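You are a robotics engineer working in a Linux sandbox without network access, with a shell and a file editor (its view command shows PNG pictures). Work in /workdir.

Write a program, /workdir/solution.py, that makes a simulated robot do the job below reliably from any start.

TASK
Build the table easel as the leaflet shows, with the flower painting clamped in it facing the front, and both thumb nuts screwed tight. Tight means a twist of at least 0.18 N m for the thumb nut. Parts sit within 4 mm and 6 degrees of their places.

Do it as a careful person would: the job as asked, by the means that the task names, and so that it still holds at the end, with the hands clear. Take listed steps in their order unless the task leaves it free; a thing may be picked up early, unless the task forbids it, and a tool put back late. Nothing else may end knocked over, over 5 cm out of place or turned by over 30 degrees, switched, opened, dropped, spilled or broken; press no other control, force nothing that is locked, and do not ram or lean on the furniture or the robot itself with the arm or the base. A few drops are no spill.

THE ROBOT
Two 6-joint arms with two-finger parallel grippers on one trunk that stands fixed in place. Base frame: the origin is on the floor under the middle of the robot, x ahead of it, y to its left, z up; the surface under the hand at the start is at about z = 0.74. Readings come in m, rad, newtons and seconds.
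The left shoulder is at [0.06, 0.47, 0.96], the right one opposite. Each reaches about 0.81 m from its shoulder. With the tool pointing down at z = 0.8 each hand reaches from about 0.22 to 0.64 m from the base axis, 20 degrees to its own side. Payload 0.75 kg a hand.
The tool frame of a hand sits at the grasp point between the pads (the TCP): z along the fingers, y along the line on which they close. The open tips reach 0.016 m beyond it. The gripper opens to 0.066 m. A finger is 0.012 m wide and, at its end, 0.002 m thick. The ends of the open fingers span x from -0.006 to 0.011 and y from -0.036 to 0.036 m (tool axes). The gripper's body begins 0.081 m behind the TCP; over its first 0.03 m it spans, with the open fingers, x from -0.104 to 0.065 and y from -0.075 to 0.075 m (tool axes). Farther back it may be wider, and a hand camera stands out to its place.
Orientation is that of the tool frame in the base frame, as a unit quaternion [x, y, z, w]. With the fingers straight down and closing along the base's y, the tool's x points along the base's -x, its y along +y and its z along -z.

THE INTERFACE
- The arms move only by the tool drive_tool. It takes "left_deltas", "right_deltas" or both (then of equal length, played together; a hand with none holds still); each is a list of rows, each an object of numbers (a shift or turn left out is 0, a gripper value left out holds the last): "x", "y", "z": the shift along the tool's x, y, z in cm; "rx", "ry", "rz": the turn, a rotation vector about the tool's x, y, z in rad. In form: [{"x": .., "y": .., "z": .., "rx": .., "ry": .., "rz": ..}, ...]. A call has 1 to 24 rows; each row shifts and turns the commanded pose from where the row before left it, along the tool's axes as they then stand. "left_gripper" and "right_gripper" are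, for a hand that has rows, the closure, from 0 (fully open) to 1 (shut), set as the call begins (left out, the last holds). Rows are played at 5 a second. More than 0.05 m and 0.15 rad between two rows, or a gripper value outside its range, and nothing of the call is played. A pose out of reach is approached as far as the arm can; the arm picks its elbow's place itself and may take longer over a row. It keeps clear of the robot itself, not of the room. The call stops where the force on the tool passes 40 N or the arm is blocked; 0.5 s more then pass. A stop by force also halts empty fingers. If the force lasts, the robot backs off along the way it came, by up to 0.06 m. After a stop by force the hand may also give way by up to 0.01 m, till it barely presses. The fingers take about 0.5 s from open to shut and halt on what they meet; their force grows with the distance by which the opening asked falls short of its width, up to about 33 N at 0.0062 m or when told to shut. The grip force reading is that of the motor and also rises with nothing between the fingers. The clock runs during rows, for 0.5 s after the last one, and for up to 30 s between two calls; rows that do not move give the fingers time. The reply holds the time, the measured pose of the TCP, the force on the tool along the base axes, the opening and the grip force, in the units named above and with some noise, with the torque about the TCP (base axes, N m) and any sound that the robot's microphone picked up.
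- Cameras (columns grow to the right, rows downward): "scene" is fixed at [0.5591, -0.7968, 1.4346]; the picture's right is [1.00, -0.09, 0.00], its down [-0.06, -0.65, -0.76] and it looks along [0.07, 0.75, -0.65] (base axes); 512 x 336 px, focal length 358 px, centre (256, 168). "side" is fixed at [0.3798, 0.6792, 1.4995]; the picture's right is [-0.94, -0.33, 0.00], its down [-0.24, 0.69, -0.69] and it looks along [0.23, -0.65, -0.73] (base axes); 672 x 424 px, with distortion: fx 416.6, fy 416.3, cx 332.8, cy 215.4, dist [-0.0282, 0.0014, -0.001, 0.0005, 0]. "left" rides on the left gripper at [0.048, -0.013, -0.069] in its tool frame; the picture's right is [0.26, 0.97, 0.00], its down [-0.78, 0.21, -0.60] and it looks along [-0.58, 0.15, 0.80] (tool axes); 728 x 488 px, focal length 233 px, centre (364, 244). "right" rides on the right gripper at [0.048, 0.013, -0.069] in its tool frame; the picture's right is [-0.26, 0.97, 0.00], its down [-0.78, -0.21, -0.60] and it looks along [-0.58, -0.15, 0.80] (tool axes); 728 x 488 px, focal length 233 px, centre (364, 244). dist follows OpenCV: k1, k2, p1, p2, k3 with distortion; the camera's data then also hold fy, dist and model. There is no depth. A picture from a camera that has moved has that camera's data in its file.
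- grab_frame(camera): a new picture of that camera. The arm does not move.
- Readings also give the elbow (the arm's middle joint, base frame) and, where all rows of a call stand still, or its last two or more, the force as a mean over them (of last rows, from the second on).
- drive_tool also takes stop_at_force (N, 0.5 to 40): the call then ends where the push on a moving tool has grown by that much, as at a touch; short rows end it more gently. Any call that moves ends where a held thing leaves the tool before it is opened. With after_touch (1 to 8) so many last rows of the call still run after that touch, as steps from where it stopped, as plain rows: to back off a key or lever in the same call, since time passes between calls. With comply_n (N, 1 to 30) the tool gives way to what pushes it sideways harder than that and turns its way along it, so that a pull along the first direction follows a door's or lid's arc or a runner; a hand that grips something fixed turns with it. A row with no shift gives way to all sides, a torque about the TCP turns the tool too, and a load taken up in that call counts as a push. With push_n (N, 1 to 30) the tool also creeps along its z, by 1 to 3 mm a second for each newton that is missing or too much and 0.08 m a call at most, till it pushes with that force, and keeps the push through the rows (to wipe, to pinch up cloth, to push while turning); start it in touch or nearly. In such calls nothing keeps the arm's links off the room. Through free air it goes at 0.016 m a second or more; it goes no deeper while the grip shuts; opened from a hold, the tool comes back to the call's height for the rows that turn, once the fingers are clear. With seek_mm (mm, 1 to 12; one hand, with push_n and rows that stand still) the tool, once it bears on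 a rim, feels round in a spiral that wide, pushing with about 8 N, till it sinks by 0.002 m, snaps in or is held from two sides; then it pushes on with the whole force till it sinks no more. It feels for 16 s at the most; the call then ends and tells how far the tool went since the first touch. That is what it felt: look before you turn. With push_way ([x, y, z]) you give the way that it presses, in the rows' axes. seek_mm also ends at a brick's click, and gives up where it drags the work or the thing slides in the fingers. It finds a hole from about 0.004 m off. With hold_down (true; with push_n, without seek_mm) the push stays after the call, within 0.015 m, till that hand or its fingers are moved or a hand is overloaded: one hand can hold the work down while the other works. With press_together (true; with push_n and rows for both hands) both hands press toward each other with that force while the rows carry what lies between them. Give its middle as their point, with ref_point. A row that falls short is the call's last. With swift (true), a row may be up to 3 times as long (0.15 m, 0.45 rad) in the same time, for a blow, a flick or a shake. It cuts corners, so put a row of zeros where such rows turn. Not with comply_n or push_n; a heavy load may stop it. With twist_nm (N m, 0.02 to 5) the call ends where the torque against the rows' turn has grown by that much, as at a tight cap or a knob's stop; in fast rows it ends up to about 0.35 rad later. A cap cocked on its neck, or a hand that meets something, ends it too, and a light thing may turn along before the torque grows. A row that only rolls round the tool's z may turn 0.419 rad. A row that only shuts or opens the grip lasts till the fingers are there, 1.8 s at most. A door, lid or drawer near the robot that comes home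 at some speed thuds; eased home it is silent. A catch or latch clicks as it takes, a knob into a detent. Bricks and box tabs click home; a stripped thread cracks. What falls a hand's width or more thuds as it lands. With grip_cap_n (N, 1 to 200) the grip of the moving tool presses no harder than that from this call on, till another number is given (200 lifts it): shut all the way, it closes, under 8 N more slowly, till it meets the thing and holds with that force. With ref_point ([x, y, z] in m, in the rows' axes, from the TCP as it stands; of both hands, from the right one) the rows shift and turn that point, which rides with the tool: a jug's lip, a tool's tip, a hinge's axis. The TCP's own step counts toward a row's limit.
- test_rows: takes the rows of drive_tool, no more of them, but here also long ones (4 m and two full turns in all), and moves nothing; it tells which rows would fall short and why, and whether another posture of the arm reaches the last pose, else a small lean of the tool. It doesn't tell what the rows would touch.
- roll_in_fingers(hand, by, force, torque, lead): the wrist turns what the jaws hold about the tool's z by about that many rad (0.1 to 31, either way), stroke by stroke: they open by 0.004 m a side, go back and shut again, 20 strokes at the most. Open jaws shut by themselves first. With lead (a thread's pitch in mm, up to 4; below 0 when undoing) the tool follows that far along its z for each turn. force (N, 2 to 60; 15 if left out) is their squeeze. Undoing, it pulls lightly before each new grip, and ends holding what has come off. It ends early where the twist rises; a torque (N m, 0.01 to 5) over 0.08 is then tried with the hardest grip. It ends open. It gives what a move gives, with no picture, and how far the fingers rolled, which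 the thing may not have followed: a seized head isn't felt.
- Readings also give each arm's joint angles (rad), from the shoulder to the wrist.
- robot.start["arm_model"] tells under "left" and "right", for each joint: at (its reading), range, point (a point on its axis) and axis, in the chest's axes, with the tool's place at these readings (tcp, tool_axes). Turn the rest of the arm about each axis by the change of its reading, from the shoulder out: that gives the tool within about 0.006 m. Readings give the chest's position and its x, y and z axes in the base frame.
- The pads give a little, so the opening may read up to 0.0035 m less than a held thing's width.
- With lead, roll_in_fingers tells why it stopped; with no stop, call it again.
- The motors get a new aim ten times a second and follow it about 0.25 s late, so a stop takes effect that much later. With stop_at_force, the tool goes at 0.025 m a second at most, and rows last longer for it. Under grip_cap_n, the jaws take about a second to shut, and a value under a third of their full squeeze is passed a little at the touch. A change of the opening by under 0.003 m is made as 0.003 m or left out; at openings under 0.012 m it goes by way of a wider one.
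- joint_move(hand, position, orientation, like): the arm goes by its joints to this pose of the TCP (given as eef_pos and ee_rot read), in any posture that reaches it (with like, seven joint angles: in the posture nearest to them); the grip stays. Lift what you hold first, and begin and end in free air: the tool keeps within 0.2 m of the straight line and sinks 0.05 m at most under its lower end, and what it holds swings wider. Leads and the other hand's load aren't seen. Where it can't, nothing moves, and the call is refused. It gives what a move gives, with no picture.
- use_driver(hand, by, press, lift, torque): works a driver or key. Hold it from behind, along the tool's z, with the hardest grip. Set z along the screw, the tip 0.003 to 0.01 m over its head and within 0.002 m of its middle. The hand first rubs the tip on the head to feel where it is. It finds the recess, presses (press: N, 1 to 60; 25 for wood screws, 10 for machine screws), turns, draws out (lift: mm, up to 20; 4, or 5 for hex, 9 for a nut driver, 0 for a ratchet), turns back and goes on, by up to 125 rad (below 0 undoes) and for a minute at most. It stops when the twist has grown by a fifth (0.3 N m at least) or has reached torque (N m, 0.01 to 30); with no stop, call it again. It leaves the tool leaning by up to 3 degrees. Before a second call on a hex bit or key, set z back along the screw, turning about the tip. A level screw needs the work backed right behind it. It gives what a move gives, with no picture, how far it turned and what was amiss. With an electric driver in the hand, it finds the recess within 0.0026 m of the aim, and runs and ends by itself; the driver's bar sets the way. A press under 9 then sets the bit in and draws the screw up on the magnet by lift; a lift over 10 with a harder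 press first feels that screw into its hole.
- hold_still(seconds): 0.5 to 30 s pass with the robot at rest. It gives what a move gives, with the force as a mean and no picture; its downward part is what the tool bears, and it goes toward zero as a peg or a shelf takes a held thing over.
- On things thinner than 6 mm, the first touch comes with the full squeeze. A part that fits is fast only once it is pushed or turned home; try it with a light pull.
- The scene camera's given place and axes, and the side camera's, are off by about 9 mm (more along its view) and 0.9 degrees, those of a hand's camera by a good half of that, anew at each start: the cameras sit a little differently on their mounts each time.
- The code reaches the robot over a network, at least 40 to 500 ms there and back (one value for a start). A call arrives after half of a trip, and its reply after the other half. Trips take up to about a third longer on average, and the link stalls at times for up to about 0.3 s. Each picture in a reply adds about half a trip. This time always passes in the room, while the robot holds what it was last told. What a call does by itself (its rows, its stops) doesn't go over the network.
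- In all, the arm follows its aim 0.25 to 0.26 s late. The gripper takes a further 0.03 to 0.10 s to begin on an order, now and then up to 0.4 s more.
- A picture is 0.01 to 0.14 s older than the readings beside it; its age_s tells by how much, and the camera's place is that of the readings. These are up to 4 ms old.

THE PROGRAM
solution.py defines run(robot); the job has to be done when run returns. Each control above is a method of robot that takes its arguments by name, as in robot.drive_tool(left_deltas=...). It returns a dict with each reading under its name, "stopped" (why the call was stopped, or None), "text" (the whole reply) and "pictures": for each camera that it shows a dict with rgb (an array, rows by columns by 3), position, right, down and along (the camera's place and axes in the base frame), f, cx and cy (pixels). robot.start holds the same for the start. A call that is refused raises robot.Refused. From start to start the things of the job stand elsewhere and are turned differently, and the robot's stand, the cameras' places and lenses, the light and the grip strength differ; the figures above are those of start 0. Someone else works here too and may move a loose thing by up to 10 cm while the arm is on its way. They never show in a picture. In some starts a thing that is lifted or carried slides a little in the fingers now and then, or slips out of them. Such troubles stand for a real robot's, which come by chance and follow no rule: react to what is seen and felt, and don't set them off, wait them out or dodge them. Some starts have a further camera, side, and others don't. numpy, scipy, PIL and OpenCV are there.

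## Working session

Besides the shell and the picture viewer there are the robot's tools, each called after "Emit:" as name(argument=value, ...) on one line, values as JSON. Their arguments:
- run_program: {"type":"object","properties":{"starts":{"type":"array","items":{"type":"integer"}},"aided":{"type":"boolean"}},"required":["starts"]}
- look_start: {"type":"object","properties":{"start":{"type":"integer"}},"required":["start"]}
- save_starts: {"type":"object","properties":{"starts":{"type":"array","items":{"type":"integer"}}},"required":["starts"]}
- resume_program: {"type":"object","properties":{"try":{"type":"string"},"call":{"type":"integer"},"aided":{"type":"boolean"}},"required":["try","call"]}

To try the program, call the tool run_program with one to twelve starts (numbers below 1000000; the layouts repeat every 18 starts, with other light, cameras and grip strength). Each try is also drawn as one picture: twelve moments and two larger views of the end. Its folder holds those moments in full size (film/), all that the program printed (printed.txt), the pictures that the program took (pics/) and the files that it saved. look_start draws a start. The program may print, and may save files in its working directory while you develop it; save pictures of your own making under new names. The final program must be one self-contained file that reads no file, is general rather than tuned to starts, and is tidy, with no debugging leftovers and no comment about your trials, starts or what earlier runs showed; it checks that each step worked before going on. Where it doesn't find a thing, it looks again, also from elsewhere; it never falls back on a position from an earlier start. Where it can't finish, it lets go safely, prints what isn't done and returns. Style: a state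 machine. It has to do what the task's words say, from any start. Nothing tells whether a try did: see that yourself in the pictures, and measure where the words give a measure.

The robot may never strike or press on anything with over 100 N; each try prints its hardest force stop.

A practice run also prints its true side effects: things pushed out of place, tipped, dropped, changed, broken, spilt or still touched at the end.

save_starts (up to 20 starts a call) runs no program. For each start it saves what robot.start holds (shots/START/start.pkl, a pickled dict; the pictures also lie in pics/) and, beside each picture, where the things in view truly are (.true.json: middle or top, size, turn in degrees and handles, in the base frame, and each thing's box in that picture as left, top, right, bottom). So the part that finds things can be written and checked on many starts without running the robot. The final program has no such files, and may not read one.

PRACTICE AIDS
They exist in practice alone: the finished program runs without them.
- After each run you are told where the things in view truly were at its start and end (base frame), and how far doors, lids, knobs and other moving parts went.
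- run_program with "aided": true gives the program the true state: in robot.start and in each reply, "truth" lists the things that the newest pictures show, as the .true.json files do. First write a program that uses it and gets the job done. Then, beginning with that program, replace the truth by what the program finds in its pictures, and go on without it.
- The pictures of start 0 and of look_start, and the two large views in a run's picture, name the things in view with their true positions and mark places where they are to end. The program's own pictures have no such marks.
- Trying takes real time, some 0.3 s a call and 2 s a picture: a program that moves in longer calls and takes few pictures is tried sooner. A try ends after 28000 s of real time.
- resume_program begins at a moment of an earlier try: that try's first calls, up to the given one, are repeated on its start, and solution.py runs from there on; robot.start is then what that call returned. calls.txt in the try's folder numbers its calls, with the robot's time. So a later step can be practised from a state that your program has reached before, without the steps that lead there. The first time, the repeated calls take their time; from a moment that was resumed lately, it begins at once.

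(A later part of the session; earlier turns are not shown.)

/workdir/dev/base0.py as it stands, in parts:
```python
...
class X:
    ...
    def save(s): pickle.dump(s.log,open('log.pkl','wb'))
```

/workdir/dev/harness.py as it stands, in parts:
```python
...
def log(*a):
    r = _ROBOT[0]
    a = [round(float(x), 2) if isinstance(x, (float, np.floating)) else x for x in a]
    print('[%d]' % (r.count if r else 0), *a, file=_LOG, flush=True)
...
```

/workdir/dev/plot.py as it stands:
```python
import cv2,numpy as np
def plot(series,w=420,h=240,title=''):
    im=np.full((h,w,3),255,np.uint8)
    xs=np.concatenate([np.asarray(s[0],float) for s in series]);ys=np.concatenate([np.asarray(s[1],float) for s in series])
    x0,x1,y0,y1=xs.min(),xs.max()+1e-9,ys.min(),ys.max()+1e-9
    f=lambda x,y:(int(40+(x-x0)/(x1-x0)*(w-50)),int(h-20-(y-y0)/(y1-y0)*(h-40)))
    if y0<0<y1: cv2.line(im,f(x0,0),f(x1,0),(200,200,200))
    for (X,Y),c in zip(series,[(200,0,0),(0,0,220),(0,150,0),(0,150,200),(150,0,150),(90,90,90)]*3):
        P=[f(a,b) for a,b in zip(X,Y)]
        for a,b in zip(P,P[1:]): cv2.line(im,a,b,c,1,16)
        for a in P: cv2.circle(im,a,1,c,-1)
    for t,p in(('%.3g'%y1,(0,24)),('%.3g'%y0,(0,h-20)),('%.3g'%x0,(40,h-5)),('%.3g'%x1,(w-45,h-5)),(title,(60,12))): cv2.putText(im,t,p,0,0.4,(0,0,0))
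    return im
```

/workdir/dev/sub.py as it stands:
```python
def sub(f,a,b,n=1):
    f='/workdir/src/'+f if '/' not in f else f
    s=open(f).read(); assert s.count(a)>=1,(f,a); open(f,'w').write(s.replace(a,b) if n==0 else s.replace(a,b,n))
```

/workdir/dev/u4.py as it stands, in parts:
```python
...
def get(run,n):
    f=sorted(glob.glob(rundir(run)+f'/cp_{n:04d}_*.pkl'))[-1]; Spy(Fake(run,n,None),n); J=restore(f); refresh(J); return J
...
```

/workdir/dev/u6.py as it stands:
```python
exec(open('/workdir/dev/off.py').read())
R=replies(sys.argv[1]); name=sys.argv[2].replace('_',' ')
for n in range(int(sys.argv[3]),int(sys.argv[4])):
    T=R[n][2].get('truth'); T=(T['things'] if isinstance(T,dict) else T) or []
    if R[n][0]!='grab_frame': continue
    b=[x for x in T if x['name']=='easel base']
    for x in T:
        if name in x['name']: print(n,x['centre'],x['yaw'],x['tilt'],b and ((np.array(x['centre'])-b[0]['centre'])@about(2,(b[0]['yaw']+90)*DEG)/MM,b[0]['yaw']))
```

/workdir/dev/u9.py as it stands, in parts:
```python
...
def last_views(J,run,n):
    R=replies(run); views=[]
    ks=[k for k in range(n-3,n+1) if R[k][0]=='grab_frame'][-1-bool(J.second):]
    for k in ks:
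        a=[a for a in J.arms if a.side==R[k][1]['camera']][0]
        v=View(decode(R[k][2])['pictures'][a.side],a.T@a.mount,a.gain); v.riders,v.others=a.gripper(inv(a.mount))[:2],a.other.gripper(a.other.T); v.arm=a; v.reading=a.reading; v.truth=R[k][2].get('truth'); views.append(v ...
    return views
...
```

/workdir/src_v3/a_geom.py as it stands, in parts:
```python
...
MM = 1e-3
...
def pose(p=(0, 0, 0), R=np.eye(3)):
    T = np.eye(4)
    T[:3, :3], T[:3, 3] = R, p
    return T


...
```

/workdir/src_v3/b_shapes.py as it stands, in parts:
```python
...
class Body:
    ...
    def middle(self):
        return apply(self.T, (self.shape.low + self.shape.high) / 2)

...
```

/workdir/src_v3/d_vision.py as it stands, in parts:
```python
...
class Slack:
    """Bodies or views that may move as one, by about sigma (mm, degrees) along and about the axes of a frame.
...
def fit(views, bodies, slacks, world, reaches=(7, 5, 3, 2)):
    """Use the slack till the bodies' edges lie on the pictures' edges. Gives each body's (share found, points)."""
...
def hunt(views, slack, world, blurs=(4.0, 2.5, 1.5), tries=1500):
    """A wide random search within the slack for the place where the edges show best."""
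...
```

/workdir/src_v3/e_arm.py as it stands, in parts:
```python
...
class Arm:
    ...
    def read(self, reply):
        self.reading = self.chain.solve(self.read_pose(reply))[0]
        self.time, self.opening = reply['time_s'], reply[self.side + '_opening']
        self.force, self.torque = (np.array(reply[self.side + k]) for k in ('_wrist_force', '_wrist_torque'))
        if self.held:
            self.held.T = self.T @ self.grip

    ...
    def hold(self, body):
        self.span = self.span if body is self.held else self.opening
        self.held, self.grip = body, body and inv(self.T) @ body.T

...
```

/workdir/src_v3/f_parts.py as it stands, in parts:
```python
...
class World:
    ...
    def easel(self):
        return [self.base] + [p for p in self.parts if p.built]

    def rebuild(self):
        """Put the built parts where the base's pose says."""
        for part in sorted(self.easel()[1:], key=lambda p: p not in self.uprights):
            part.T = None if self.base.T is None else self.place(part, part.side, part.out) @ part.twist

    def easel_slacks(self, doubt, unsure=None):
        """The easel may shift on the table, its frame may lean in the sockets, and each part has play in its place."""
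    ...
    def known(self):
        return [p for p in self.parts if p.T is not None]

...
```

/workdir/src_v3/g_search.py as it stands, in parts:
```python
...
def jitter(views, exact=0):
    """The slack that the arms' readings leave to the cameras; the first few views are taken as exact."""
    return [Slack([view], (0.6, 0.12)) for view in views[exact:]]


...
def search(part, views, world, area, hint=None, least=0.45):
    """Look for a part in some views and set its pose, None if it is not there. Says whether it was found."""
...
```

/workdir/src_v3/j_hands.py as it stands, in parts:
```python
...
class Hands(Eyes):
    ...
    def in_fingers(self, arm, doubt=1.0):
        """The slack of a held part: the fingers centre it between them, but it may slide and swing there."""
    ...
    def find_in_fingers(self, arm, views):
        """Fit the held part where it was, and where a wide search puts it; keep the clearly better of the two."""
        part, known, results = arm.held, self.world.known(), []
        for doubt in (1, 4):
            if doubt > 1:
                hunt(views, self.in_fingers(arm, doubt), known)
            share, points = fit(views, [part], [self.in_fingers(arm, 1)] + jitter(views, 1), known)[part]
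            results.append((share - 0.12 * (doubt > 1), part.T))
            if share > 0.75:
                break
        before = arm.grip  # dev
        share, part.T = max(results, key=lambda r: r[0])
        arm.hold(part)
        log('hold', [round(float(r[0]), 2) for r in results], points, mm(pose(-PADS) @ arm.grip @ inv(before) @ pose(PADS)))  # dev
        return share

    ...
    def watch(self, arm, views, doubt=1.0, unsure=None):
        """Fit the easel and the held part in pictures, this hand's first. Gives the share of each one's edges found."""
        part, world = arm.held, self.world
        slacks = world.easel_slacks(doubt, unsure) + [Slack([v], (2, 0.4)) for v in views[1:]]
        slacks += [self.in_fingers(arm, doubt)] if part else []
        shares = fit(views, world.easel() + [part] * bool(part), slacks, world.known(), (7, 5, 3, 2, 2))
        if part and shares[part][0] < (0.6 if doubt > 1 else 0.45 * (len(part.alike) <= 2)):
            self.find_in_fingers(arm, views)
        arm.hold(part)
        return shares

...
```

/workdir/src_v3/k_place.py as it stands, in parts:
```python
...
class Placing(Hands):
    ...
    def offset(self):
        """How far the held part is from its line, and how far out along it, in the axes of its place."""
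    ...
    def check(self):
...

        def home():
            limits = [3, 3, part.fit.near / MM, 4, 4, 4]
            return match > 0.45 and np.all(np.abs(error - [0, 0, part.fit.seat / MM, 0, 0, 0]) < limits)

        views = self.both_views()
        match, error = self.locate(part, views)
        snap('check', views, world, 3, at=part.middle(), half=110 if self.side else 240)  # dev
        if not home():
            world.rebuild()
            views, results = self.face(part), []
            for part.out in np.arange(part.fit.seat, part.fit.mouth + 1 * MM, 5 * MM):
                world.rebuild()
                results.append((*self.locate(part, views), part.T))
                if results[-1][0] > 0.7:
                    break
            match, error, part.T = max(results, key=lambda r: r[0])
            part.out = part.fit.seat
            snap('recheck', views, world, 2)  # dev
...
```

View /tmp/v.png

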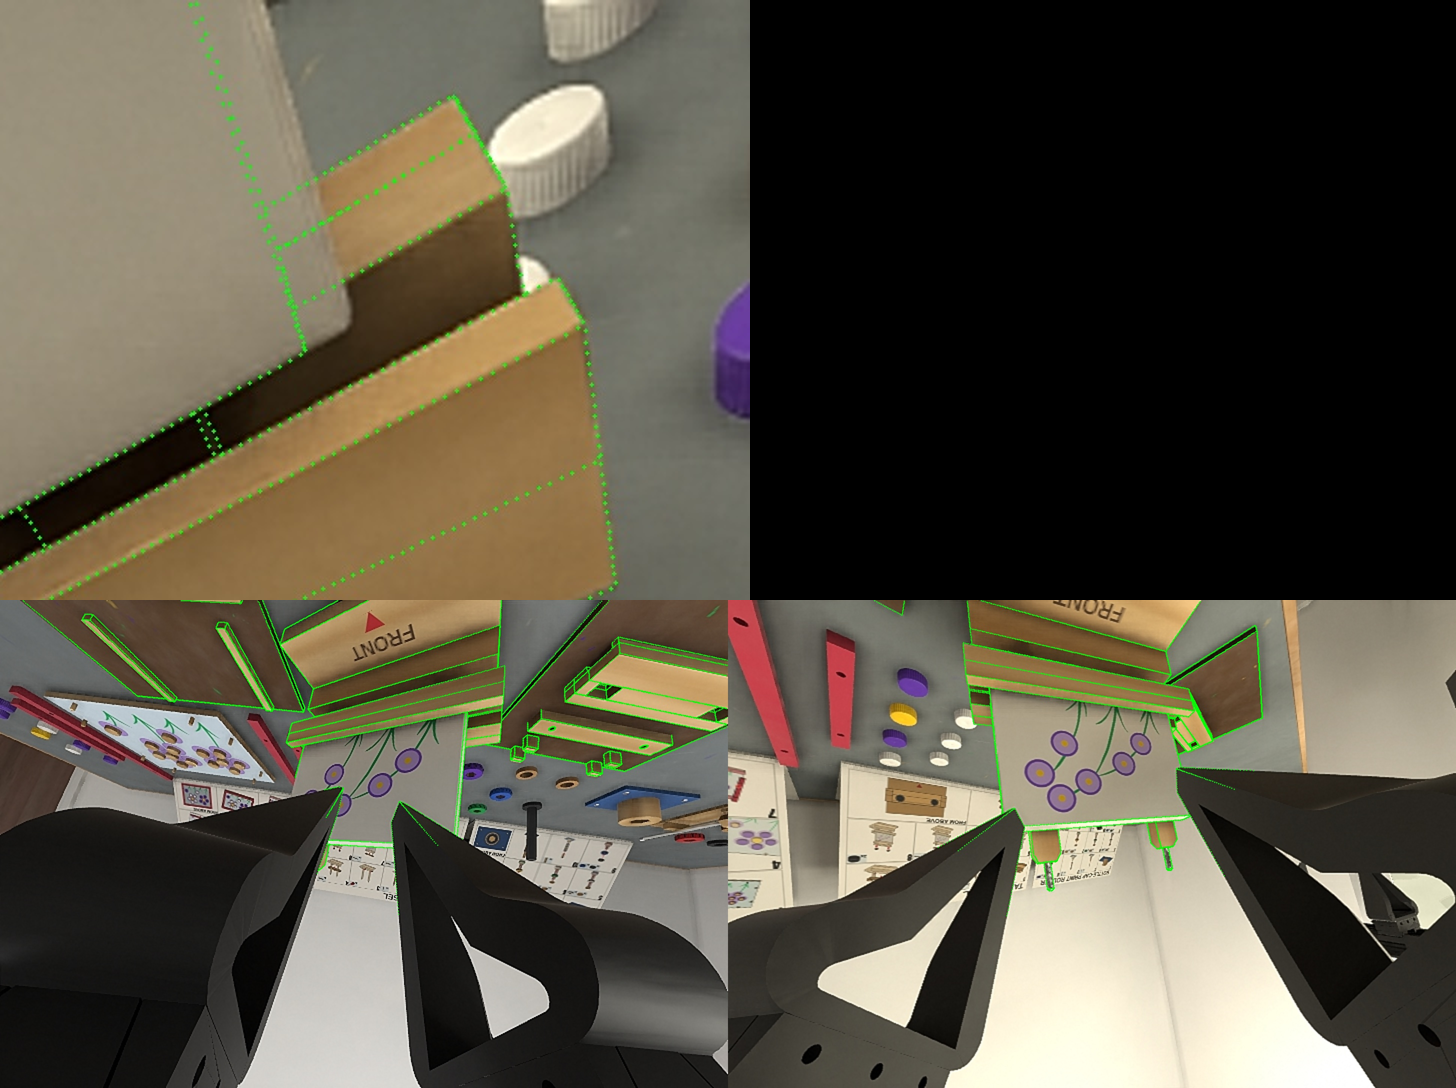

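```bash
cd /workdir && cat dev/off.py dev/u4.py dev/u9.py dev/u10.py dev/sub.py; ls runs/047_start12 | grep cp_ | cut -d@ -f1 | tr '\n' ' '; df -h . | tail -1
```

```text
"""Offline: load src + harness; replies(run) ; replay(run, checkpoint)"""
import sys,pickle,glob,json,time,os
sys.path.insert(0,'/workdir/dev')
from sheet import sheet
from plot import plot
OFFLINE=True
for _f in sorted(glob.glob('/workdir/src/*.py'))+['/workdir/dev/harness.py','/workdir/dev/draw.py']:
    exec(compile(open(_f).read(),_f,'exec'),globals())
def rundir(run): return sorted(glob.glob(f'/workdir/runs/*{run}'))[-1]
def replies(run):
    out={}
    with open(rundir(run)+'/replies.pkl','rb') as f:
        while True:
            try: n,name,kw,r=pickle.load(f)
            except (EOFError,pickle.UnpicklingError): return out
            out[n]=(name,kw,r)
def decode(r):
    r=dict(r)
    if r.get('pictures'): r['pictures']={c:dict(p,rgb=cv2.imdecode(p['rgb'],1)) for c,p in r['pictures'].items()}
    return r
class Done(BaseException): pass
class Fake:
    class Refused(Exception): pass
    def __init__(s,run,n=None,until=None):
        s.R=replies(run);s.n=min(s.R) if n is None else n;s.start=decode(s.R[min(s.R)][2]);s.until=until or max(s.R)
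    def __getattr__(s,name):
        def call(**kw):
            s.n+=1
            if s.n>s.until: raise Done(f'end {s.n}')
            if s.R[s.n][0]!=name: raise Done(f'diverged at {s.n}: {name} vs {s.R[s.n][0]}')
            return decode(s.R[s.n][2])
        return call
def load_cp(run,name,until=None):
    p=sorted(glob.glob(rundir(run)+f'/cp_*{name}*.pkl'))[-1];n=int(os.path.basename(p)[3:7])
    Spy(Fake(run,n,until),n);return restore(p)
def truth_of(start):
    T={}
    for f in glob.glob(f'/workdir/shots/{start%18}/pics/*.true.json'):
        for t in json.load(open(f))['things']: T[(t['name'],tuple(t['centre']))]=t
    return list(T.values())
exec(open('/workdir/dev/off.py').read())
def get(run,n):
    f=sorted(glob.glob(rundir(run)+f'/cp_{n:04d}_*.pkl'))[-1]; Spy(Fake(run,n,None),n); J=restore(f); refresh(J); return J
if __name__=='__main__':
  for run,n in (('044_start5',547),('044_start5',977),('044_start11',568)):
    J=get(run,n); pin,world,arm=J.part,J.world,J.arm
    frame = world.upright_at(pin.side)
    toward = frame[:3, :3] @ [-0.8, 1 if arm is J.left else -1, 0.1]
    points = apply(frame, np.array([(-x, 0, 64) for x in (9, 15, 21, 27)]) * MM)
    for dist,spread in ((0.13,0.25),(0.13,0.5),(0.18,0.4),(0.1,0.4)):
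        t=time.process_time(); V=list(islice(J.vantages(arm,points,dist,toward,spread,but=[pin],floor=TABLE_Z+0.05),3))
        print(run,n,pin.side,arm.side,dist,spread,len(V),[arm.route(q) is not None for q in V],[(unit(apply(inv(frame),(arm.chain.tool(q)@arm.mount)[:3,3])-[0,0,.067])*10).round() for q in V],round(time.process_time()-t,1))
  for run,n in (('044_start11',1015),('044_start11',1057)):
    J=get(run,n)
    for a in J.arms: print(n,a.side,(a.q/DEG).round(),mm(a.T),a.clearance(a.q)/MM,a.clearance(a.rest)/MM,a.opening,a.route(a.rest) is not None)
exec(open('/workdir/dev/u4.py').read().split("if __name__")[0])
def last_views(J,run,n):
    R=replies(run); views=[]
    ks=[k for k in range(n-3,n+1) if R[k][0]=='grab_frame'][-1-bool(J.second):]
    for k in ks:
        a=[a for a in J.arms if a.side==R[k][1]['camera']][0]
        v=View(decode(R[k][2])['pictures'][a.side],a.T@a.mount,a.gain); v.riders,v.others=a.gripper(inv(a.mount))[:2],a.other.gripper(a.other.T); v.arm=a; v.reading=a.reading; v.truth=R[k][2].get('truth'); views.append(v)
    return views
def dots(v,world,bodies,scale,at,half):
    c=np.clip(v.project(at[:3])[0],half,v.size-half).astype(int); o=c-half
    im=cv2.resize(v.rgb[o[1]:o[1]+2*half,o[0]:o[0]+2*half,::-1],None,fx=scale,fy=scale,interpolation=cv2.INTER_CUBIC).copy()
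    for b in bodies:
        O=Outline(v,b,world.known())
        if len(O)<3: continue
        O.match(2); r=O.misfit()[0]; px=v.project(apply(b.T,O.points))[0]
        for p,ri,s in zip(px,r,O.strength): cv2.circle(im,tuple(((p-o+0.5)*scale).astype(int)),2,(0,255,0) if s>0 and abs(ri)<1 else (0,255,255) if s>0 else (0,0,255),-1)
    return im
if __name__=='__main__':
    ims=[]
    for run,n in (('045_start15',709),('045_start13',826),('045_start16',792),('044_start6',730)):
        J=get(run,n); V=last_views(J,run,n); J.watch(J.arm,V); v=V[1]
        m=min(J.mouths(J.part),key=lambda p:norm(p-v.T[:3,3]))-10*MM*Z
        ims.append(dots(v,J.world,J.world.easel()+[J.part],4,m,85))
    cv2.imwrite('/workdir/v/a.png',np.vstack([np.hstack(ims[:2]),np.hstack(ims[2:])]))
exec(open('/workdir/dev/u9.py').read().split("\nif __name__")[0])
import re
def things(v):
    T=v.truth; return (T['things'] if isinstance(T,dict) else T) or []
K=[int(k) for k in sys.argv[1].split(',')]; E=[]; ims=[]
for d in sorted(glob.glob('/workdir/runs/04[45]_start*')):
    run=os.path.basename(d)
    for f in sorted(glob.glob(d+'/cp_*_enter*.pkl')):
        n=int(os.path.basename(f)[3:7]); k=int(re.search(r'enter(\d+)',f).group(1))
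        if k not in K: continue
        J=get(run,n); V=last_views(J,run,n); old=J.offset()/UNITS
        T=things(V[0])+things(V[-1]); U={tuple(x['centre']):x for x in T if x['name']=='easel upright'}
        P=[x for x in T if J.part.name.split()[-1] in x['name'] and 'board' not in x['name']]
        P=min(P,key=lambda x:norm(np.array(x['centre'])-J.part.middle()))
        for rep in range(int(sys.argv[2]) if len(sys.argv)>2 else 1):
            V=last_views(J,run,n); sh=J.watch(J.arm,V,2.0 if rep==0 else 1.0)
        new=J.offset()/UNITS
        C=[x for x in T if x['name'] in(('canvas clamp',) if k==7 else ('head rail',))]
        ref=J.world.clamp if k==7 else J.world.rail
        tr=C and (np.array(P['centre'])-C[0]['centre'])@J.world.base.T[:3,:3]/MM
        es=(J.part.middle()-ref.middle())@J.world.base.T[:3,:3]/MM if ref.built else 0
        print(run,k,old[:3],new[:3],'rel err',es-tr if C else '',' '.join('%s%d/%d' % (b.name[:2], 100 * s, n) for b, (s, n) in sh.items() if n))
        m=min(J.mouths(J.part),key=lambda p:norm(p-V[-1].T[:3,3]))-10*MM*Z
        ims.append(dots(V[-1],J.world,J.world.easel()+[J.part],3,m,70))
ims=ims[:12]; ims+=[ims[0]*0]*(-len(ims)%4)
cv2.imwrite('/workdir/v/a.png',np.vstack([np.hstack(ims[i:i+4]) for i in range(0,len(ims),4)]))
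def sub(f,a,b,n=1):
    f='/workdir/src/'+f if '/' not in f else f
    s=open(f).read(); assert s.count(a)>=1,(f,a); open(f,'w').write(s.replace(a,b) if n==0 else s.replace(a,b,n))
cp_0063_choose0 cp_0090_choose0 cp_0095_choose0 cp_0105_carry0 cp_0127_enter0 cp_0148_release0 cp_0157_choose1 cp_0162_choose1 cp_0176_carry1 cp_0189_enter1 cp_0249_release1 cp_0257_choose2 cp_0263_choose2 cp_0274_carry2 cp_0288_enter2 cp_0360_release2 cp_0369_choose3 cp_0374_choose3 cp_0379_choose3 cp_0391_carry3 cp_0404_enter3 cp_0426_release3 cp_0435_choose4 cp_0440_choose4 cp_0445_choose4 cp_0457_carry4 cp_0476_enter4 cp_0521_release4 cp_0530_choose5 cp_0536_choose5 cp_0556_carry5 cp_0570_enter5 cp_0582_release5 cp_0597_recover5 cp_0601_choose5 cp_0610_choose5 cp_0615_choose5 cp_0629_release5 cp_0641_recover5 cp_0645_choose5 cp_0659_release5 cp_0665_choose6 cp_0670_choose6 cp_0682_carry6 cp_0699_enter6 cp_0724_release6 cp_0734_choose7 cp_0739_choose7 cp_0749_carry7 cp_0763_enter7 cp_0784_release7 cp_0793_choose8 cp_0798_choose8 cp_0803_choose8 cp_0808_choose8 cp_0817_set_down8 cp_0824_choose8 cp_0833_choose8 cp_0843_carry8 cp_0857_enter8 cp_0867_release8 cp_0875_choose9 cp_0887_turn_nut9 cp_0915_turn_nut9 cp_0947_choose9 cp_0980_choose9 cp_1008_choose9 cp_1015_turn_nut9 cp_1043_choose9 cp_1048_choose9 cp_1057_carry9 cp_1077_enter9 cp_1095_release9 cp_1103_choose10 cp_1115_turn_nut10 cp_1152_turn_nut10 cp_1171_choose10 cp_1204_choose10 cp_1209_choose10 cp_1221_turn_nut10 cp_1260_turn_nut10 cp_1306_turn_nut10 cp_1343_choose10 cp_1375_choose10 cp_1380_choose10 cp_1380_inspect10 /dev/vda        252G   16G   66G  20% /
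```

```bash
cd /workdir && cat > dev/u11.py <<'E'
exec(open('/workdir/dev/u9.py').read().split("\nif __name__")[0])
import re
def things(v):
    T=v.truth; return (T['things'] if isinstance(T,dict) else T) or []
def watch2(J,arm,views,doubt,mode):
    part, world = arm.held, J.world
    if mode=='old': return J.watch(arm,views,doubt)
    slacks = world.easel_slacks(doubt) + [Slack([v], (2, 0.4)) for v in views[1:]] + [J.in_fingers(arm, doubt)]
    sh=fit(views, world.easel() + [part], slacks, world.known(), (14,10,7, 5, 3, 2, 2) if mode=='wide' else (7,5,3,2,2))
    if mode=='hunt':
        a,T=sh[part][0],part.T
        hunt(views,J.in_fingers(arm,4),world.known())
        b=fit(views,[part],[J.in_fingers(arm,1)]+jitter(views,1),world.known())[part][0]
        if b<a+0.03: part.T=T
        else: sh[part]=(b,0)
    arm.hold(part); return sh
for d in sorted(glob.glob('/workdir/runs/04[57]_start*')):
    run=os.path.basename(d)
    for f in sorted(glob.glob(d+'/cp_*_enter5*.pkl')):
        n=int(os.path.basename(f)[3:7]); out=[]
        for mode in ('old','wide','hunt'):
          for dy in (0,5,-5):
            J=get(run,n); V=last_views(J,run,n); T=things(V[0])+things(V[-1])
            P=[x for x in T if x['name']=='flower painting'][0]; L=[x for x in T if x['name']=='easel ledge'][0]
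            J.part.T=J.part.T@pose(Y*dy*MM); J.arm.hold(J.part)
            sh=watch2(J,J.arm,V,2.0,mode)
            e=(J.part.middle()-J.world.ledge.middle()-np.array(P['centre'])+L['centre'])@J.world.base.T[:3,:3]/MM
            out.append('%4.1f(%2d)'%(e[1],100*sh[J.part][0]))
          out.append('|')
        print(run[4:],*out,flush=True)
E
python dev/u11.py
```

```text
start13 -0.3(82)  4.1(69) -3.3(73) | -0.3(81) -0.2(82) -0.4(81) | -0.3(82) -0.2(84) -0.4(85) |
start14  0.2(91)  0.3(91)  0.0(91) |  0.2(91)  0.3(91)  0.1(90) |  0.2(91)  0.3(91)  0.0(91) |
start15 -0.4(95) -0.3(97) -0.5(94) | -0.4(96) -0.3(97) -0.5(94) | -0.4(95) -0.3(97) -0.5(94) |
start16  0.2(88)  0.3(85) -1.8(87) |  0.2(88)  0.2(85)  0.0(90) | -0.3(93) -0.3(92) -0.6(93) |
start18 -0.5(92) -0.5(93) -3.1(88) | -0.5(92) -0.5(93) -0.5(96) | -0.5(92) -0.5(93) -1.0(94) |
start10 -0.5(75)  2.9(68) -0.5(75) | -0.5(74) -0.4(75) -0.5(75) | -0.5(75) -1.1(74) -0.5(75) |
start12  7.6(77) 10.8(78)  0.5(85) |  0.8(84) 10.9(77)  0.5(85) |  1.1(84)  1.0(84)  0.5(85) |
start17  0.1(88)  0.5(86) -1.3(80) |  0.1(86)  0.1(87)  0.0(88) |  0.1(88)  0.5(86) -0.3(89) |
start3  0.0(86)  0.1(86) -0.3(87) |  0.0(87)  0.3(85) -0.1(87) |  0.0(86)  0.1(86) -0.3(87) |
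start8  0.4(84)  5.3(75) -2.1(77) |  0.4(84)  0.5(83)  0.4(84) |  0.4(84)  0.2(85)  0.0(84) |
start9  0.5(95)  4.0(86)  0.5(95) |  0.5(95)  0.5(94)  0.5(95) |  0.5(95)  0.4(96)  0.5(95) |
```

```bash
cd /workdir && cat > dev/u12.py <<'E'
exec(open('/workdir/dev/u11.py').read().split("\nfor d in")[0])
for k in map(int,sys.argv[1].split(',')):
  for d in sorted(glob.glob('/workdir/runs/04[57]_start*')):
    run=os.path.basename(d)
    for f in sorted(glob.glob(d+f'/cp_*_enter{k}@*.pkl'))[:1]:
        n=int(os.path.basename(f)[3:7]); out=[]; ref=None
        for mode in ('old','hunt'):
          for dy in (0,4,-4):
            J=get(run,n); V=last_views(J,run,n)
            axis=Z if k<2 else Y
            J.part.T=J.part.T@pose(axis*dy*MM); J.arm.hold(J.part)
            sh=watch2(J,J.arm,V,2.0,mode); o=J.offset()[:3]/MM
            if ref is None: ref=o
            e=o-ref
            out.append('%4.1f(%2d)'%(e[np.argmax(abs(e))],100*sh[J.part][0]))
          out.append('|')
        print(k,run[4:],*out,flush=True)
E
(python dev/u12.py 0,4 > /tmp/a.txt &  python dev/u12.py 6,7 > /tmp/b.txt; wait); cat /tmp/a.txt /tmp/b.txt
```

```text
0 start13  0.0(69)  0.1(68) -2.1(67) |  0.0(69)  0.1(68) -2.1(67) |
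0 start14  0.0(72)  1.9(75) -5.6(71) |  0.0(72)  1.9(75) -5.6(71) |
0 start15  0.0(71)  0.2(70) -1.3(71) |  0.0(71)  0.2(70) -1.3(71) |
0 start16  0.0(79)  0.3(81) -6.3(80) |  0.0(79)  0.3(81) -6.3(80) |
0 start18  0.0(66)  0.2(67) -2.0(61) |  0.0(66)  0.2(67)  0.2(68) |
0 start10  0.0(78)  0.5(77) -0.4(77) |  0.0(78)  0.3(80) -0.4(77) |
0 start12  0.0(75)  0.1(73) -1.9(70) |  0.0(75)  0.1(73) -9.4(73) |
0 start17  0.0(76)  0.2(75) -5.6(74) |  0.0(76)  0.2(75) -5.6(74) |
0 start3  0.0(74)  0.2(74) -7.3(77) |  0.0(74)  0.2(74) -7.3(77) |
0 start8  0.0(79)  2.0(81) -5.2(76) |  0.0(79)  2.0(81) -5.2(76) |
0 start9  0.0(69)  0.2(72) -0.2(72) |  0.0(69)  0.2(72) -0.2(72) |
4 start13  0.0(65) -0.3(65) -0.1(67) |  0.0(65) -0.3(65) -0.1(67) |
4 start14  0.0(79)  0.1(79)  0.0(78) |  0.0(79)  0.1(79)  0.0(78) |
4 start15  0.0(94) -0.0(94) -0.0(93) |  0.0(94) -0.0(94) -0.0(93) |
4 start16  0.0(76)  0.1(75) -0.1(75) |  0.0(76)  0.1(75) -0.1(75) |
4 start18  0.0(77) -0.1(77) -0.2(78) |  0.0(77) -0.1(77) -0.2(78) |
4 start10  0.0(86) -0.1(86)  0.1(85) |  0.0(86) -0.1(86)  0.1(85) |
4 start12  0.0(72) -0.1(73) -0.1(73) |  0.0(72) -0.1(73) -0.1(73) |
4 start17  0.0(84) -0.0(83)  0.0(84) |  0.0(84) -0.0(83)  0.0(84) |
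4 start3  0.0(77)  0.1(76)  0.1(78) |  0.0(77)  0.1(76)  0.1(78) |
4 start8  0.0(81)  2.7(76) -3.1(74) |  0.0(81) -0.4(79) -0.2(85) |
4 start9  0.0(68)  0.5(69)  0.4(68) |  0.0(68)  0.5(69)  0.4(68) |
[760] hold [0.53, 0.6] 337 [-2.4 -0.1  3.2  0.1 -0.   0. ]
[760] hold [0.59, 0.61] 338 [ 2.3  0.  -3.3 -0.  -0.1 -0. ]
6 start13  0.0(64) -0.7(41) -0.9(51) |  0.1(72) -0.7(73) -0.9(71) |
6 start14  0.0(77)  0.5(78)  0.1(75) |  0.0(77)  0.5(78)  0.1(81) |
[642] hold [0.49, 0.37] 353 [-1.4  0.2  1.6  0.3 -0.2 -0. ]
[642] hold [0.68, 0.55] 352 [ 2.4 -0.1 -3.3  0.2 -0.1  0. ]
6 start15  0.0(68)  0.4(52) -0.9(57) |  0.0(68)  1.3(52) -0.9(66) |
6 start16  0.0(80) -0.1(79)  0.1(79) |  0.0(80) -0.1(79)  0.1(82) |
6 start18  0.0(70)  0.6(68)  0.1(69) |  0.0(70)  0.6(68)  0.1(69) |
6 start10  0.0(75) -0.2(76)  0.0(74) |  0.0(75) -0.2(76)  0.0(74) |
6 start12  0.0(86)  2.1(74) -0.0(86) |  0.0(86)  1.8(84) -0.0(86) |
6 start17  0.0(74)  0.0(73)  0.0(72) |  0.0(74)  0.0(73)  0.0(72) |
[599] hold [0.59, 0.63] 339 [-2.4 -0.3  3.1  0.5 -0.   0.2]
6 start3  0.0(74) -0.4(51)  0.1(73) |  0.0(74) -0.4(75)  0.1(73) |
[661] hold [0.54, 0.72] 235 [ 3.1 -0.   2.5  0.1  0.   0.1]
[661] hold [0.56, 0.72] 235 [-3.2  0.  -2.4  0.1  0.   0.1]
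6 start8  0.0(85) -0.9(57) -0.4(55) |  0.0(85) -0.9(84) -0.4(84) |
6 start9  0.0(67)  5.5(60) -0.5(64) | -0.0(72)  0.3(71) -0.2(70) |
7 start13  0.0(76) -0.3(75)  0.1(75) |  0.0(76) -0.3(75)  0.1(75) |
7 start14  0.0(77)  0.0(77)  0.1(76) |  0.0(77)  0.0(77)  0.1(76) |
7 start15  0.0(83)  0.0(83)  0.0(83) |  0.0(83)  0.0(83)  0.0(83) |
7 start16  0.0(84) -0.2(84) -0.0(83) |  0.0(84) -0.2(84) -0.0(83) |
[818] hold [0.51, 0.55] 400 [-2.6 -0.1  3.1  0.2 -0.  -0.1]
7 start18  0.0(66)  0.0(65)  0.9(50) |  0.0(66)  0.0(65)  0.9(67) |
7 start10  0.0(78) -0.1(78) -0.1(78) |  0.0(78) -0.1(78) -0.1(78) |
7 start12  0.0(82)  0.1(82)  0.1(82) |  0.0(82)  0.1(82)  0.1(82) |
[1042] hold [0.58, 0.58] 387 [ 0.5  0.  -0.2  0.   0.1 -0.1]
7 start17  0.0(69) -0.2(69) -2.6(58) |  0.0(69) -0.2(69)  0.7(69) |
7 start3  0.0(78) -0.1(78) -0.1(77) |  0.0(78) -0.1(78) -0.1(77) |
7 start8  0.0(91) -0.0(90)  0.1(90) |  0.0(91) -0.0(90)  0.1(90) |
7 start9  0.0(75)  0.6(75) -0.2(74) |  0.0(75)  0.6(75) -0.2(74) |
```

```bash
cd /workdir && python - <<'E'
exec(open('/workdir/dev/sub.py').read())
sub('j_hands.py','''        part, known, results = arm.held, self.world.known(), []
''','''        part, known, results = arm.held, self.world.known(), []
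        margin = 0.04 if len(views) > 1 and not self.side else 0.12
''')
sub('j_hands.py','''            results.append((share - 0.12 * (doubt > 1), part.T))
            if share > 0.75:''','''            results.append((share - margin * (doubt > 1), part.T))
            if share > 1 - 2 * margin:''')
sub('j_hands.py','''        if part and shares[part][0] < (0.6 if doubt > 1 else 0.45 * (len(part.alike) <= 2)):
            self.find_in_fingers(arm, views)
''','''        if part:
            wanted = 0.45 * (len(part.alike) <= 2) if doubt <= 1 else 0.6 if self.side else 0.9
            if shares[part][0] < wanted:
                self.find_in_fingers(arm, views)
''')
sub('k_place.py','''        if not home():
            world.rebuild()
            views, results''','''        if not home() or part is world.painting:  # nothing guides the painting sideways, so it gets the better look
            world.rebuild()
            views, results''')
E
awk -F'[][]' '$2>=360 && $2<=790' runs/047_start17/log.txt | cut -c1-150 | sed 's/  */ /g' | grep -v " in " | head -90
```

```text
[360] == choose3 t=722
[360] == spot3 t=722
[364] spot stop pin 0.8 [-0.4 -0. 0.1] 0.52
[365] == choose3 t=733
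[365] plan stop pin right 2.4 inf 0 [ 0. 0. 27.] [ 0. 0.9 0.4 1. -0. 0. 0. 0.4 -0.9]
[365] == take3 t=733
[369] confirm [0.0, 0.6, 0.55]
[369] reach stop pin 0.6 [-0.3 0.6 0.2] [-1.2 -0.1 0.9 -0.1 0.5 0.1]
[371] confirm [0.0, 0.59, 0.56]
[371] reach stop pin 0.59 [0.2 0. 0.3] [ 0.2 0.1 0.5 -0.1 -0. 0. ]
[373] at grasp [ 0.2 1. 0.2 0.1 -0.2 -0. ]
[374] shut 11.6 33.1
[375] == carry3 t=760
[376] glance 0.84 [-0.6 -1. 0.5]
[376] carry 1.84 24 [ 61.6 57.5 78.5 -105.1 61.2 75.5]
[382] == align3 t=782
[384] hold [0.6, 0.46] 52 [-0.5 -0.1 0.2 -0. -2.9 0. ]
[384] see [ 1. 1.3 31.6 2.7 -1.3 -0.3] ba73/398 up85/133 up66/103 st78/34 st50/43 11.6
[387] hold [0.65, 0.37] 44 [-0.2 -0. 0.3 -0. -2.6 0. ]
[387] see [ 0.5 1.4 24.6 2.6 -1.2 -0.1] ba75/395 up84/133 up70/100 st80/33 st53/44 11.6
[390] hold [0.5, 0.29] 41 [-0.1 -0. -0. -0. -1. 0.1]
[390] see [ 0.2 1.7 24.8 1.1 -0.7 0. ] ba75/397 up85/134 up70/97 st80/33 st46/44 11.6
[394] see [-1.1 0.1 23.9 0.5 -0.1 -0.1] ba75/391 up85/134 up77/93 st84/35 st60/43 11.6
[395] == enter3 t=791
[408] see [ 0.3 2.8 17.9 -0.7 -1.1 -0.1] ba77/369 up86/135 up71/103 st91/32 st48/47 11.6
[417] see [ 0.5 2.6 17.7 -0.7 -0.2 0.1] ba78/382 up84/136 up70/107 st91/33 st50/43 11.6
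[420] see [-2.6 0.3 25.7 0.2 0.5 0.5] ba74/394 up87/137 up80/94 st88/32 st57/44 11.6
[429] see [-0.4 2.6 17.8 -0.6 -0.5 -0.1] ba79/380 up87/136 up75/105 st91/31 st51/44 11.6
[439] see [-0.1 2.3 17.7 -1. -0.2 -0.2] ba77/381 up85/136 up78/105 st91/31 st57/46 11.6
[450] see [ 0.2 1.9 18. -1.5 -0. -0.2] ba78/381 up85/136 up75/110 st84/30 st50/43 11.6
[453] see [-0.2 0.1 24.7 -0.5 0.7 0.5] ba76/394 up84/137 up78/105 st82/31 st48/42 11.6
[462] see [-0.3 1.1 17.6 -0.8 -0.6 -0.1] ba78/376 up83/137 up76/112 st83/28 st51/40 11.6
[472] see [-0.7 1.8 17.5 -2.1 -0. 0.1] ba75/379 up82/139 up79/114 st88/22 st44/42 11.6
[480] see [-0.1 1.1 17.9 -1.1 -0. -0.2] ba77/376 up83/98 up73/73 st86/20 st57/39 11.6
[483] see [-1.9 0.3 24.4 -0.1 0.8 0.3] ba74/394 up83/138 up80/112 st70/28 st58/45 11.6
[491] see [-0. 1.1 17.7 -0.9 -0.8 -0.2] ba76/377 up85/87 up63/70 st81/24 st51/40 11.6
[500] see [ 0. 0.8 18. -1.3 -0. -0.1] ba73/373 up86/87 up73/65 st77/24 st57/39 11.6
[510] see [ 0.9 1.8 17.7 -1.9 -0. -0. ] ba74/374 up84/93 up67/79 st81/30 st42/39 11.6
[513] see [-1.6 -0.7 24.1 -0.1 1.1 0.1] ba72/392 up89/89 up74/63 st82/32 st59/44 11.6
[520] see [-1.3 0.4 18.1 -1.6 -0.5 -0.1] ba72/373 up87/88 up77/64 st83/21 st52/39 11.6
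[520] TROUBLE the stop pin does not enter
[521] == recover3 t=919
[523] hold [0.51, 0.35] 37 [ 0.1 0. -0.2 0.1 0.2 0.1]
[523] see [-2. -2.4 18.4 -2. -0.4 -0.1] ba70/374 up87/88 up77/63 st79/21 st52/39 11.6
[531] sight [0.82]
[531] easel [554.7 49. 740. 0.3 -0.2 38.2] [ 0.2 2. -0.4 0.4 -0.1 0.1]
[532] == carry3 t=949
[535] glance 0.92 [ 0.5 -1.7 0.5]
[535] carry 1.96 23 [ 53.1 53.9 78.7 -111.8 41.1 78.8]
[540] == align3 t=979
[542] see [ 1. 2.9 32.3 0.6 -0.1 -0.7] ba76/400 up81/165 up61/85 st47/31 st60/50 11.6
[547] see [-1.1 0.7 24.4 -0.1 0.5 -0.7] ba79/400 up83/168 up64/84 st57/32 st60/52 11.6
[548] == enter3 t=984
[562] see [-1. -0.1 17.9 -1.6 0.1 -0.4] ba76/394 up83/163 up60/79 st63/30 st53/42 11.6
[571] see [-0.1 1. 18.1 -1.6 -0.2 -0. ] ba78/393 up82/164 up63/82 st51/30 st56/43 11.6
[574] see [-1.4 0.9 25. -0.1 0.4 0.5] ba76/400 up84/162 up62/80 st57/30 st63/54 11.6
[582] see [-0.3 -0.1 17.9 -0.8 -0.1 -0.1] ba80/399 up83/164 up62/84 st59/24 st53/46 11.6
[591] see [-0.1 1.7 18.1 -1.4 -0.4 0.3] ba76/395 up82/161 up67/82 st61/23 st56/47 11.6
[598] see [-1.7 0.4 24.4 0.2 0.4 0.2] ba74/400 up83/161 up65/79 st64/22 st62/47 11.6
[606] see [ 0.1 0.6 18. -1.1 -0.6 -0.3] ba77/396 up86/161 up69/83 st56/29 st54/45 11.6
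[615] see [-0.1 0.6 18.1 -1. 0. -0. ] ba77/388 up85/160 up79/84 st53/29 st58/43 11.6
[624] see [-0.5 -0.2 17.8 -1.8 0.2 -0.3] ba75/391 up84/161 up80/89 st58/28 st64/47 11.6
[627] see [-1.9 0.5 25.9 -0. -0. 0.1] ba74/400 up85/158 up88/83 st51/28 st60/52 11.6
[635] see [-0.8 0.8 17.9 -1.3 -0.5 0.3] ba75/387 up84/158 up77/90 st64/25 st60/45 11.6
[644] see [-0.1 -0. 17.8 -1.8 0.1 -0.4] ba77/390 up85/157 up79/98 st62/21 st59/44 11.6
[653] see [-1.2 -1.7 17.6 -1.7 -0.3 -0.2] ba74/385 up85/157 up76/94 st73/20 st56/47 11.6
[656] see [-1.5 1.4 24.6 0.4 0.7 0. ] ba75/400 up86/157 up75/98 st72/19 st60/50 11.6
[663] see [-0.8 -1.6 17.7 -1.5 -0.5 -0.1] ba77/383 up83/152 up72/103 st64/22 st55/42 11.6
[672] see [-0.4 0. 17.6 -2. -0.3 0.3] ba73/382 up86/154 up83/100 st57/23 st52/41 11.6
[672] TROUBLE the stop pin does not enter
[673] == recover3 t=1111
[675] hold [0.55, 0.38] 41 [ 0. 0. -0.1 -0. -0.2 0.1]
[675] see [-2.1 -2. 17.8 -1.9 -0.5 0.2] ba75/384 up85/154 up83/101 st55/24 st57/39 11.6
[676] == set_down3 t=1115
[676] set down stop pin [ 437.6 -211.9 749.3 -0.2 0.6 89.5] 1.8
[683] == choose3 t=1141
[683] == draw_base3 t=1141
[683] drag left [ 1.5 90.4 47.5 101.2 94.4 -55.1] [-15.4 -6.1 0. -0. -0. 22. ]
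[690] confirm [0.0, 0.67, 0.62]
[690] reach base 0.67 [ 2. 2.3 -0.6] [ 2.3 1.6 -0.3 -0.2 -0.3 1. ]
[692] confirm [0.0, 0.64, 0.6]
[692] reach base 0.64 [-0.1 -0. 0. ] [-0.7 0.1 -1.3 -0.1 0.3 0.2]
[695] at grasp [-0.4 -0.1 -0.2 0.3 0.4 0. ]
[696] shut 41.1 32.6
[697] dragged [ 6.3 9.8 0.2 0.3 -0.4 37.5]
[698] dragged [-2.1 8.3 -0.7 0.7 -0.4 30.3]
[699] dragged [-6.2 3.9 -1.3 1. -0.5 27.2]
[700] dragged [-7.6 2.2 -1.6 1.2 -0.5 26.2]
[701] dragged [-7.5 2.3 -1.8 1.4 -0.7 26.2]
[702] dragged [-12.3 -2.7 -2.3 1.8 -1. 26. ]
```

```bash
cd /workdir && python - <<'E'
from PIL import Image
ims=[Image.open('/workdir/runs/047_start17/%s_see.jpg'%n) for n in ('0394','0439','0591')]
print(ims[0].size)
im=Image.new('RGB',(1100,1650))
for k,a in enumerate(ims): im.paste(a.resize((1100,550)),(0,550*k))
im.save('/tmp/v.png')
E
python dev/u6.py 047_start17 "stop pin" 380 470 | grep -v "0.81[45]\] 1" | head -30;  python dev/u6.py 047_start17 "easel upright" 393 395
```

```text
(1320, 660)
382 [0.52, -0.028, 0.814] -69.0 90 (array([-33.1, -61.2,  49. ]), -69.0)
383 [0.52, -0.028, 0.814] -69.0 90 (array([-33.1, -61.2,  49. ]), -69.0)
384 [0.52, -0.028, 0.814] -69.0 90 (array([-33.1, -61.2,  49. ]), -69.0)
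386 [0.526, -0.026, 0.814] -70.0 89 (array([-26.8, -61.5,  49. ]), -69.0)
387 [0.527, -0.026, 0.814] -70.0 89 (array([-25.9, -61.8,  49. ]), -69.0)
389 [0.526, -0.025, 0.813] -71.0 88 (array([-26.5, -60.5,  48. ]), -69.0)
390 [0.526, -0.025, 0.813] -71.0 88 (array([-26.5, -60.5,  48. ]), -69.0)
393 [0.528, -0.027, 0.812] -70.0 87 (array([-25.3, -63.1,  47. ]), -69.0)
394 [0.528, -0.027, 0.812] -70.0 87 (array([-25.3, -63.1,  47. ]), -69.0)
407 [0.537, -0.021, 0.813] -71.0 87 (array([-18.6, -59.4,  48. ]), -68.0)
408 [0.537, -0.021, 0.813] -71.0 87 (array([-18.6, -59.4,  48. ]), -68.0)
416 [0.541, -0.021, 0.814] -69.0 86 (array([-18.8, -59.5,  49. ]), -66.0)
417 [0.541, -0.021, 0.814] -69.0 86 (array([-18.8, -59.5,  49. ]), -66.0)
419 [0.534, -0.026, 0.811] -68.0 86 (array([-27.3, -61.2,  46. ]), -66.0)
420 [0.534, -0.026, 0.811] -68.0 86 (array([-27.3, -61.2,  46. ]), -66.0)
428 [0.544, -0.02, 0.813] -68.0 86 (array([-18.5, -58.7,  48. ]), -65.0)
429 [0.544, -0.02, 0.813] -68.0 86 (array([-18.5, -58.7,  48. ]), -65.0)
438 [0.549, -0.022, 0.813] -67.0 85 (array([-18.6, -61. ,  48. ]), -64.0)
439 [0.549, -0.022, 0.813] -67.0 85 (array([-18.6, -61. ,  48. ]), -64.0)
449 [0.553, -0.02, 0.812] -65.0 85 (array([-18.5, -60.4,  47. ]), -62.0)
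450 [0.553, -0.02, 0.812] -65.0 85 (array([-18.5, -60.4,  47. ]), -62.0)
452 [0.548, -0.026, 0.814] -64.0 85 (array([-26.6, -62.9,  49. ]), -62.0)
453 [0.548, -0.026, 0.814] -64.0 85 (array([-26.6, -62.9,  49. ]), -62.0)
461 [0.557, -0.021, 0.814] -65.0 86 (array([-18.3, -61.9,  49. ]), -61.0)
462 [0.557, -0.021, 0.814] -65.0 86 (array([-18.3, -61.9,  49. ]), -61.0)
393 [0.512, 0.098, 0.875] -69.0 0 (array([  4.6,  59.3, 110. ]), -69.0)
393 [0.555, -0.014, 0.875] -69.0 0 (array([  4.6, -60.7, 110. ]), -69.0)
394 [0.512, 0.098, 0.875] -69.0 0 (array([  4.6,  59.3, 110. ]), -69.0)
394 [0.555, -0.014, 0.875] -69.0 0 (array([  4.6, -60.7, 110. ]), -69.0)
```

View /tmp/v.png

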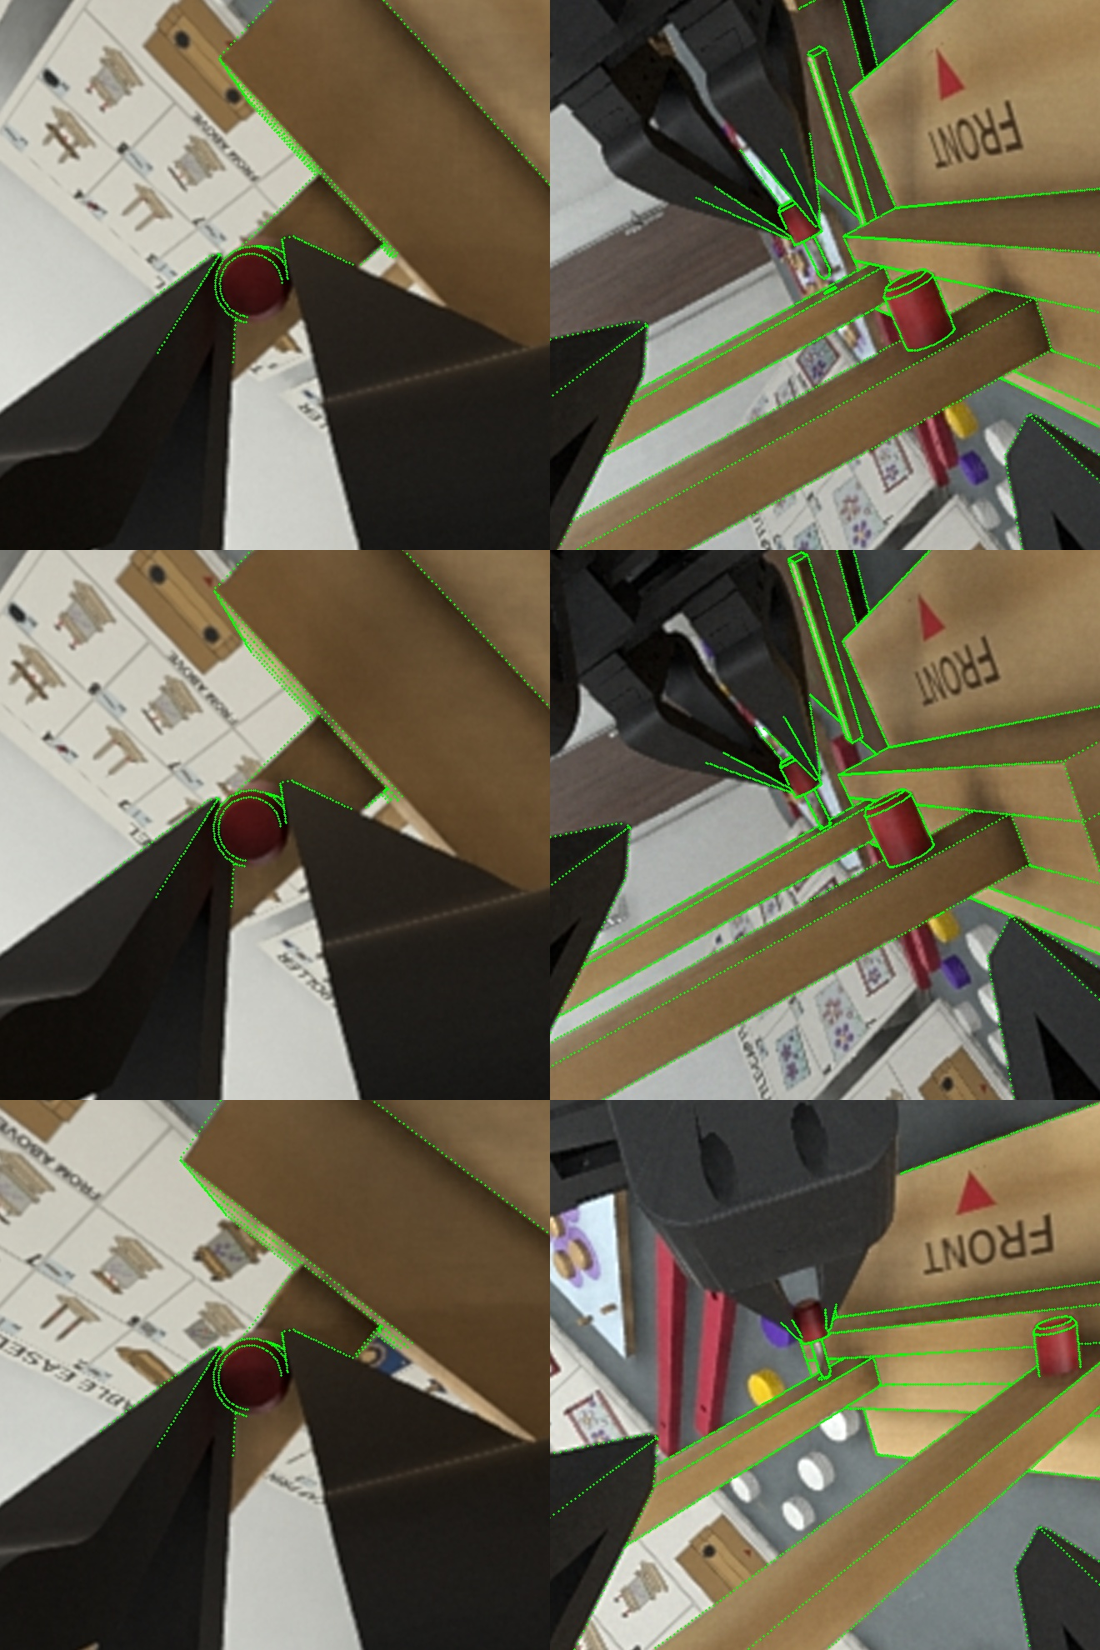

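```bash
cd /workdir && cat > dev/cnt.py <<'E'
import sys,glob,re,os
for d in sorted(glob.glob('/workdir/runs/%s_start*'%sys.argv[1])):
    if not os.path.exists(d+'/log.txt'): continue
    st=None; C={}; last=None
    for l in open(d+'/log.txt'):
        m=re.search(r'== (\D+)(\d+)',l)
        if m: st,k=m.group(1),int(m.group(2))
        elif st=='enter':
            if re.search(r'\] +in ',l): last='in'
            elif ' see ' in l:
                z=float(re.search(r'see \[\s*\S+\s+\S+\s+(\S+)',l).group(1))
                mouth={0:43.5,1:43.5,2:18,3:18,4:158.5,5:12,6:30.5,7:23,8:9,9:9}[k]
                if z<mouth+2: C[k]=C.get(k,0)+1
    print(os.path.basename(d),' '.join('%d'%C.get(k,0) for k in range(10)))
E
python dev/cnt.py '04[457]'; python - <<'E'
from PIL import Image
ims=[Image.open('/workdir/runs/047_start17/%s_see.jpg'%n).crop((890,230,1090,400)).resize((500,425),Image.BICUBIC) for n in ('0394','0439','0513','0547','0591','0656')]
im=Image.new('RGB',(1500,850))
for k,a in enumerate(ims): im.paste(a,(500*(k%3),425*(k//3)))
im.save('/tmp/v.png')
E
```

```text
044_start11 1 2 1 1 1 1 1 1 1 0
044_start13 0 0 0 0 0 0 0 0 0 0
044_start16 0 0 0 0 0 0 0 0 0 0
044_start18 3 1 2 1 1 1 0 0 0 0
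044_start5 1 1 1 1 1 1 1 1 2 1
044_start6 3 1 3 1 1 1 1 1 1 1
045_start13 1 7 2 2 1 1 1 1 6 1
045_start14 1 1 1 2 1 1 1 1 1 1
045_start15 1 2 2 3 1 1 1 1 1 1
045_start16 1 1 1 1 1 2 1 1 1 1
045_start18 2 1 2 1 1 2 2 1 1 1
047_start10 1 1 1 1 1 2 1 1 1 1
047_start12 1 1 5 1 1 1 1 1 1 1
047_start17 5 4 1 25 1 1 1 1 1 1
047_start3 1 1 4 1 1 1 1 1 1 1
047_start8 1 4 6 1 1 1 1 1 1 1
047_start9 5 1 2 3 1 1 1 1 1 1
```

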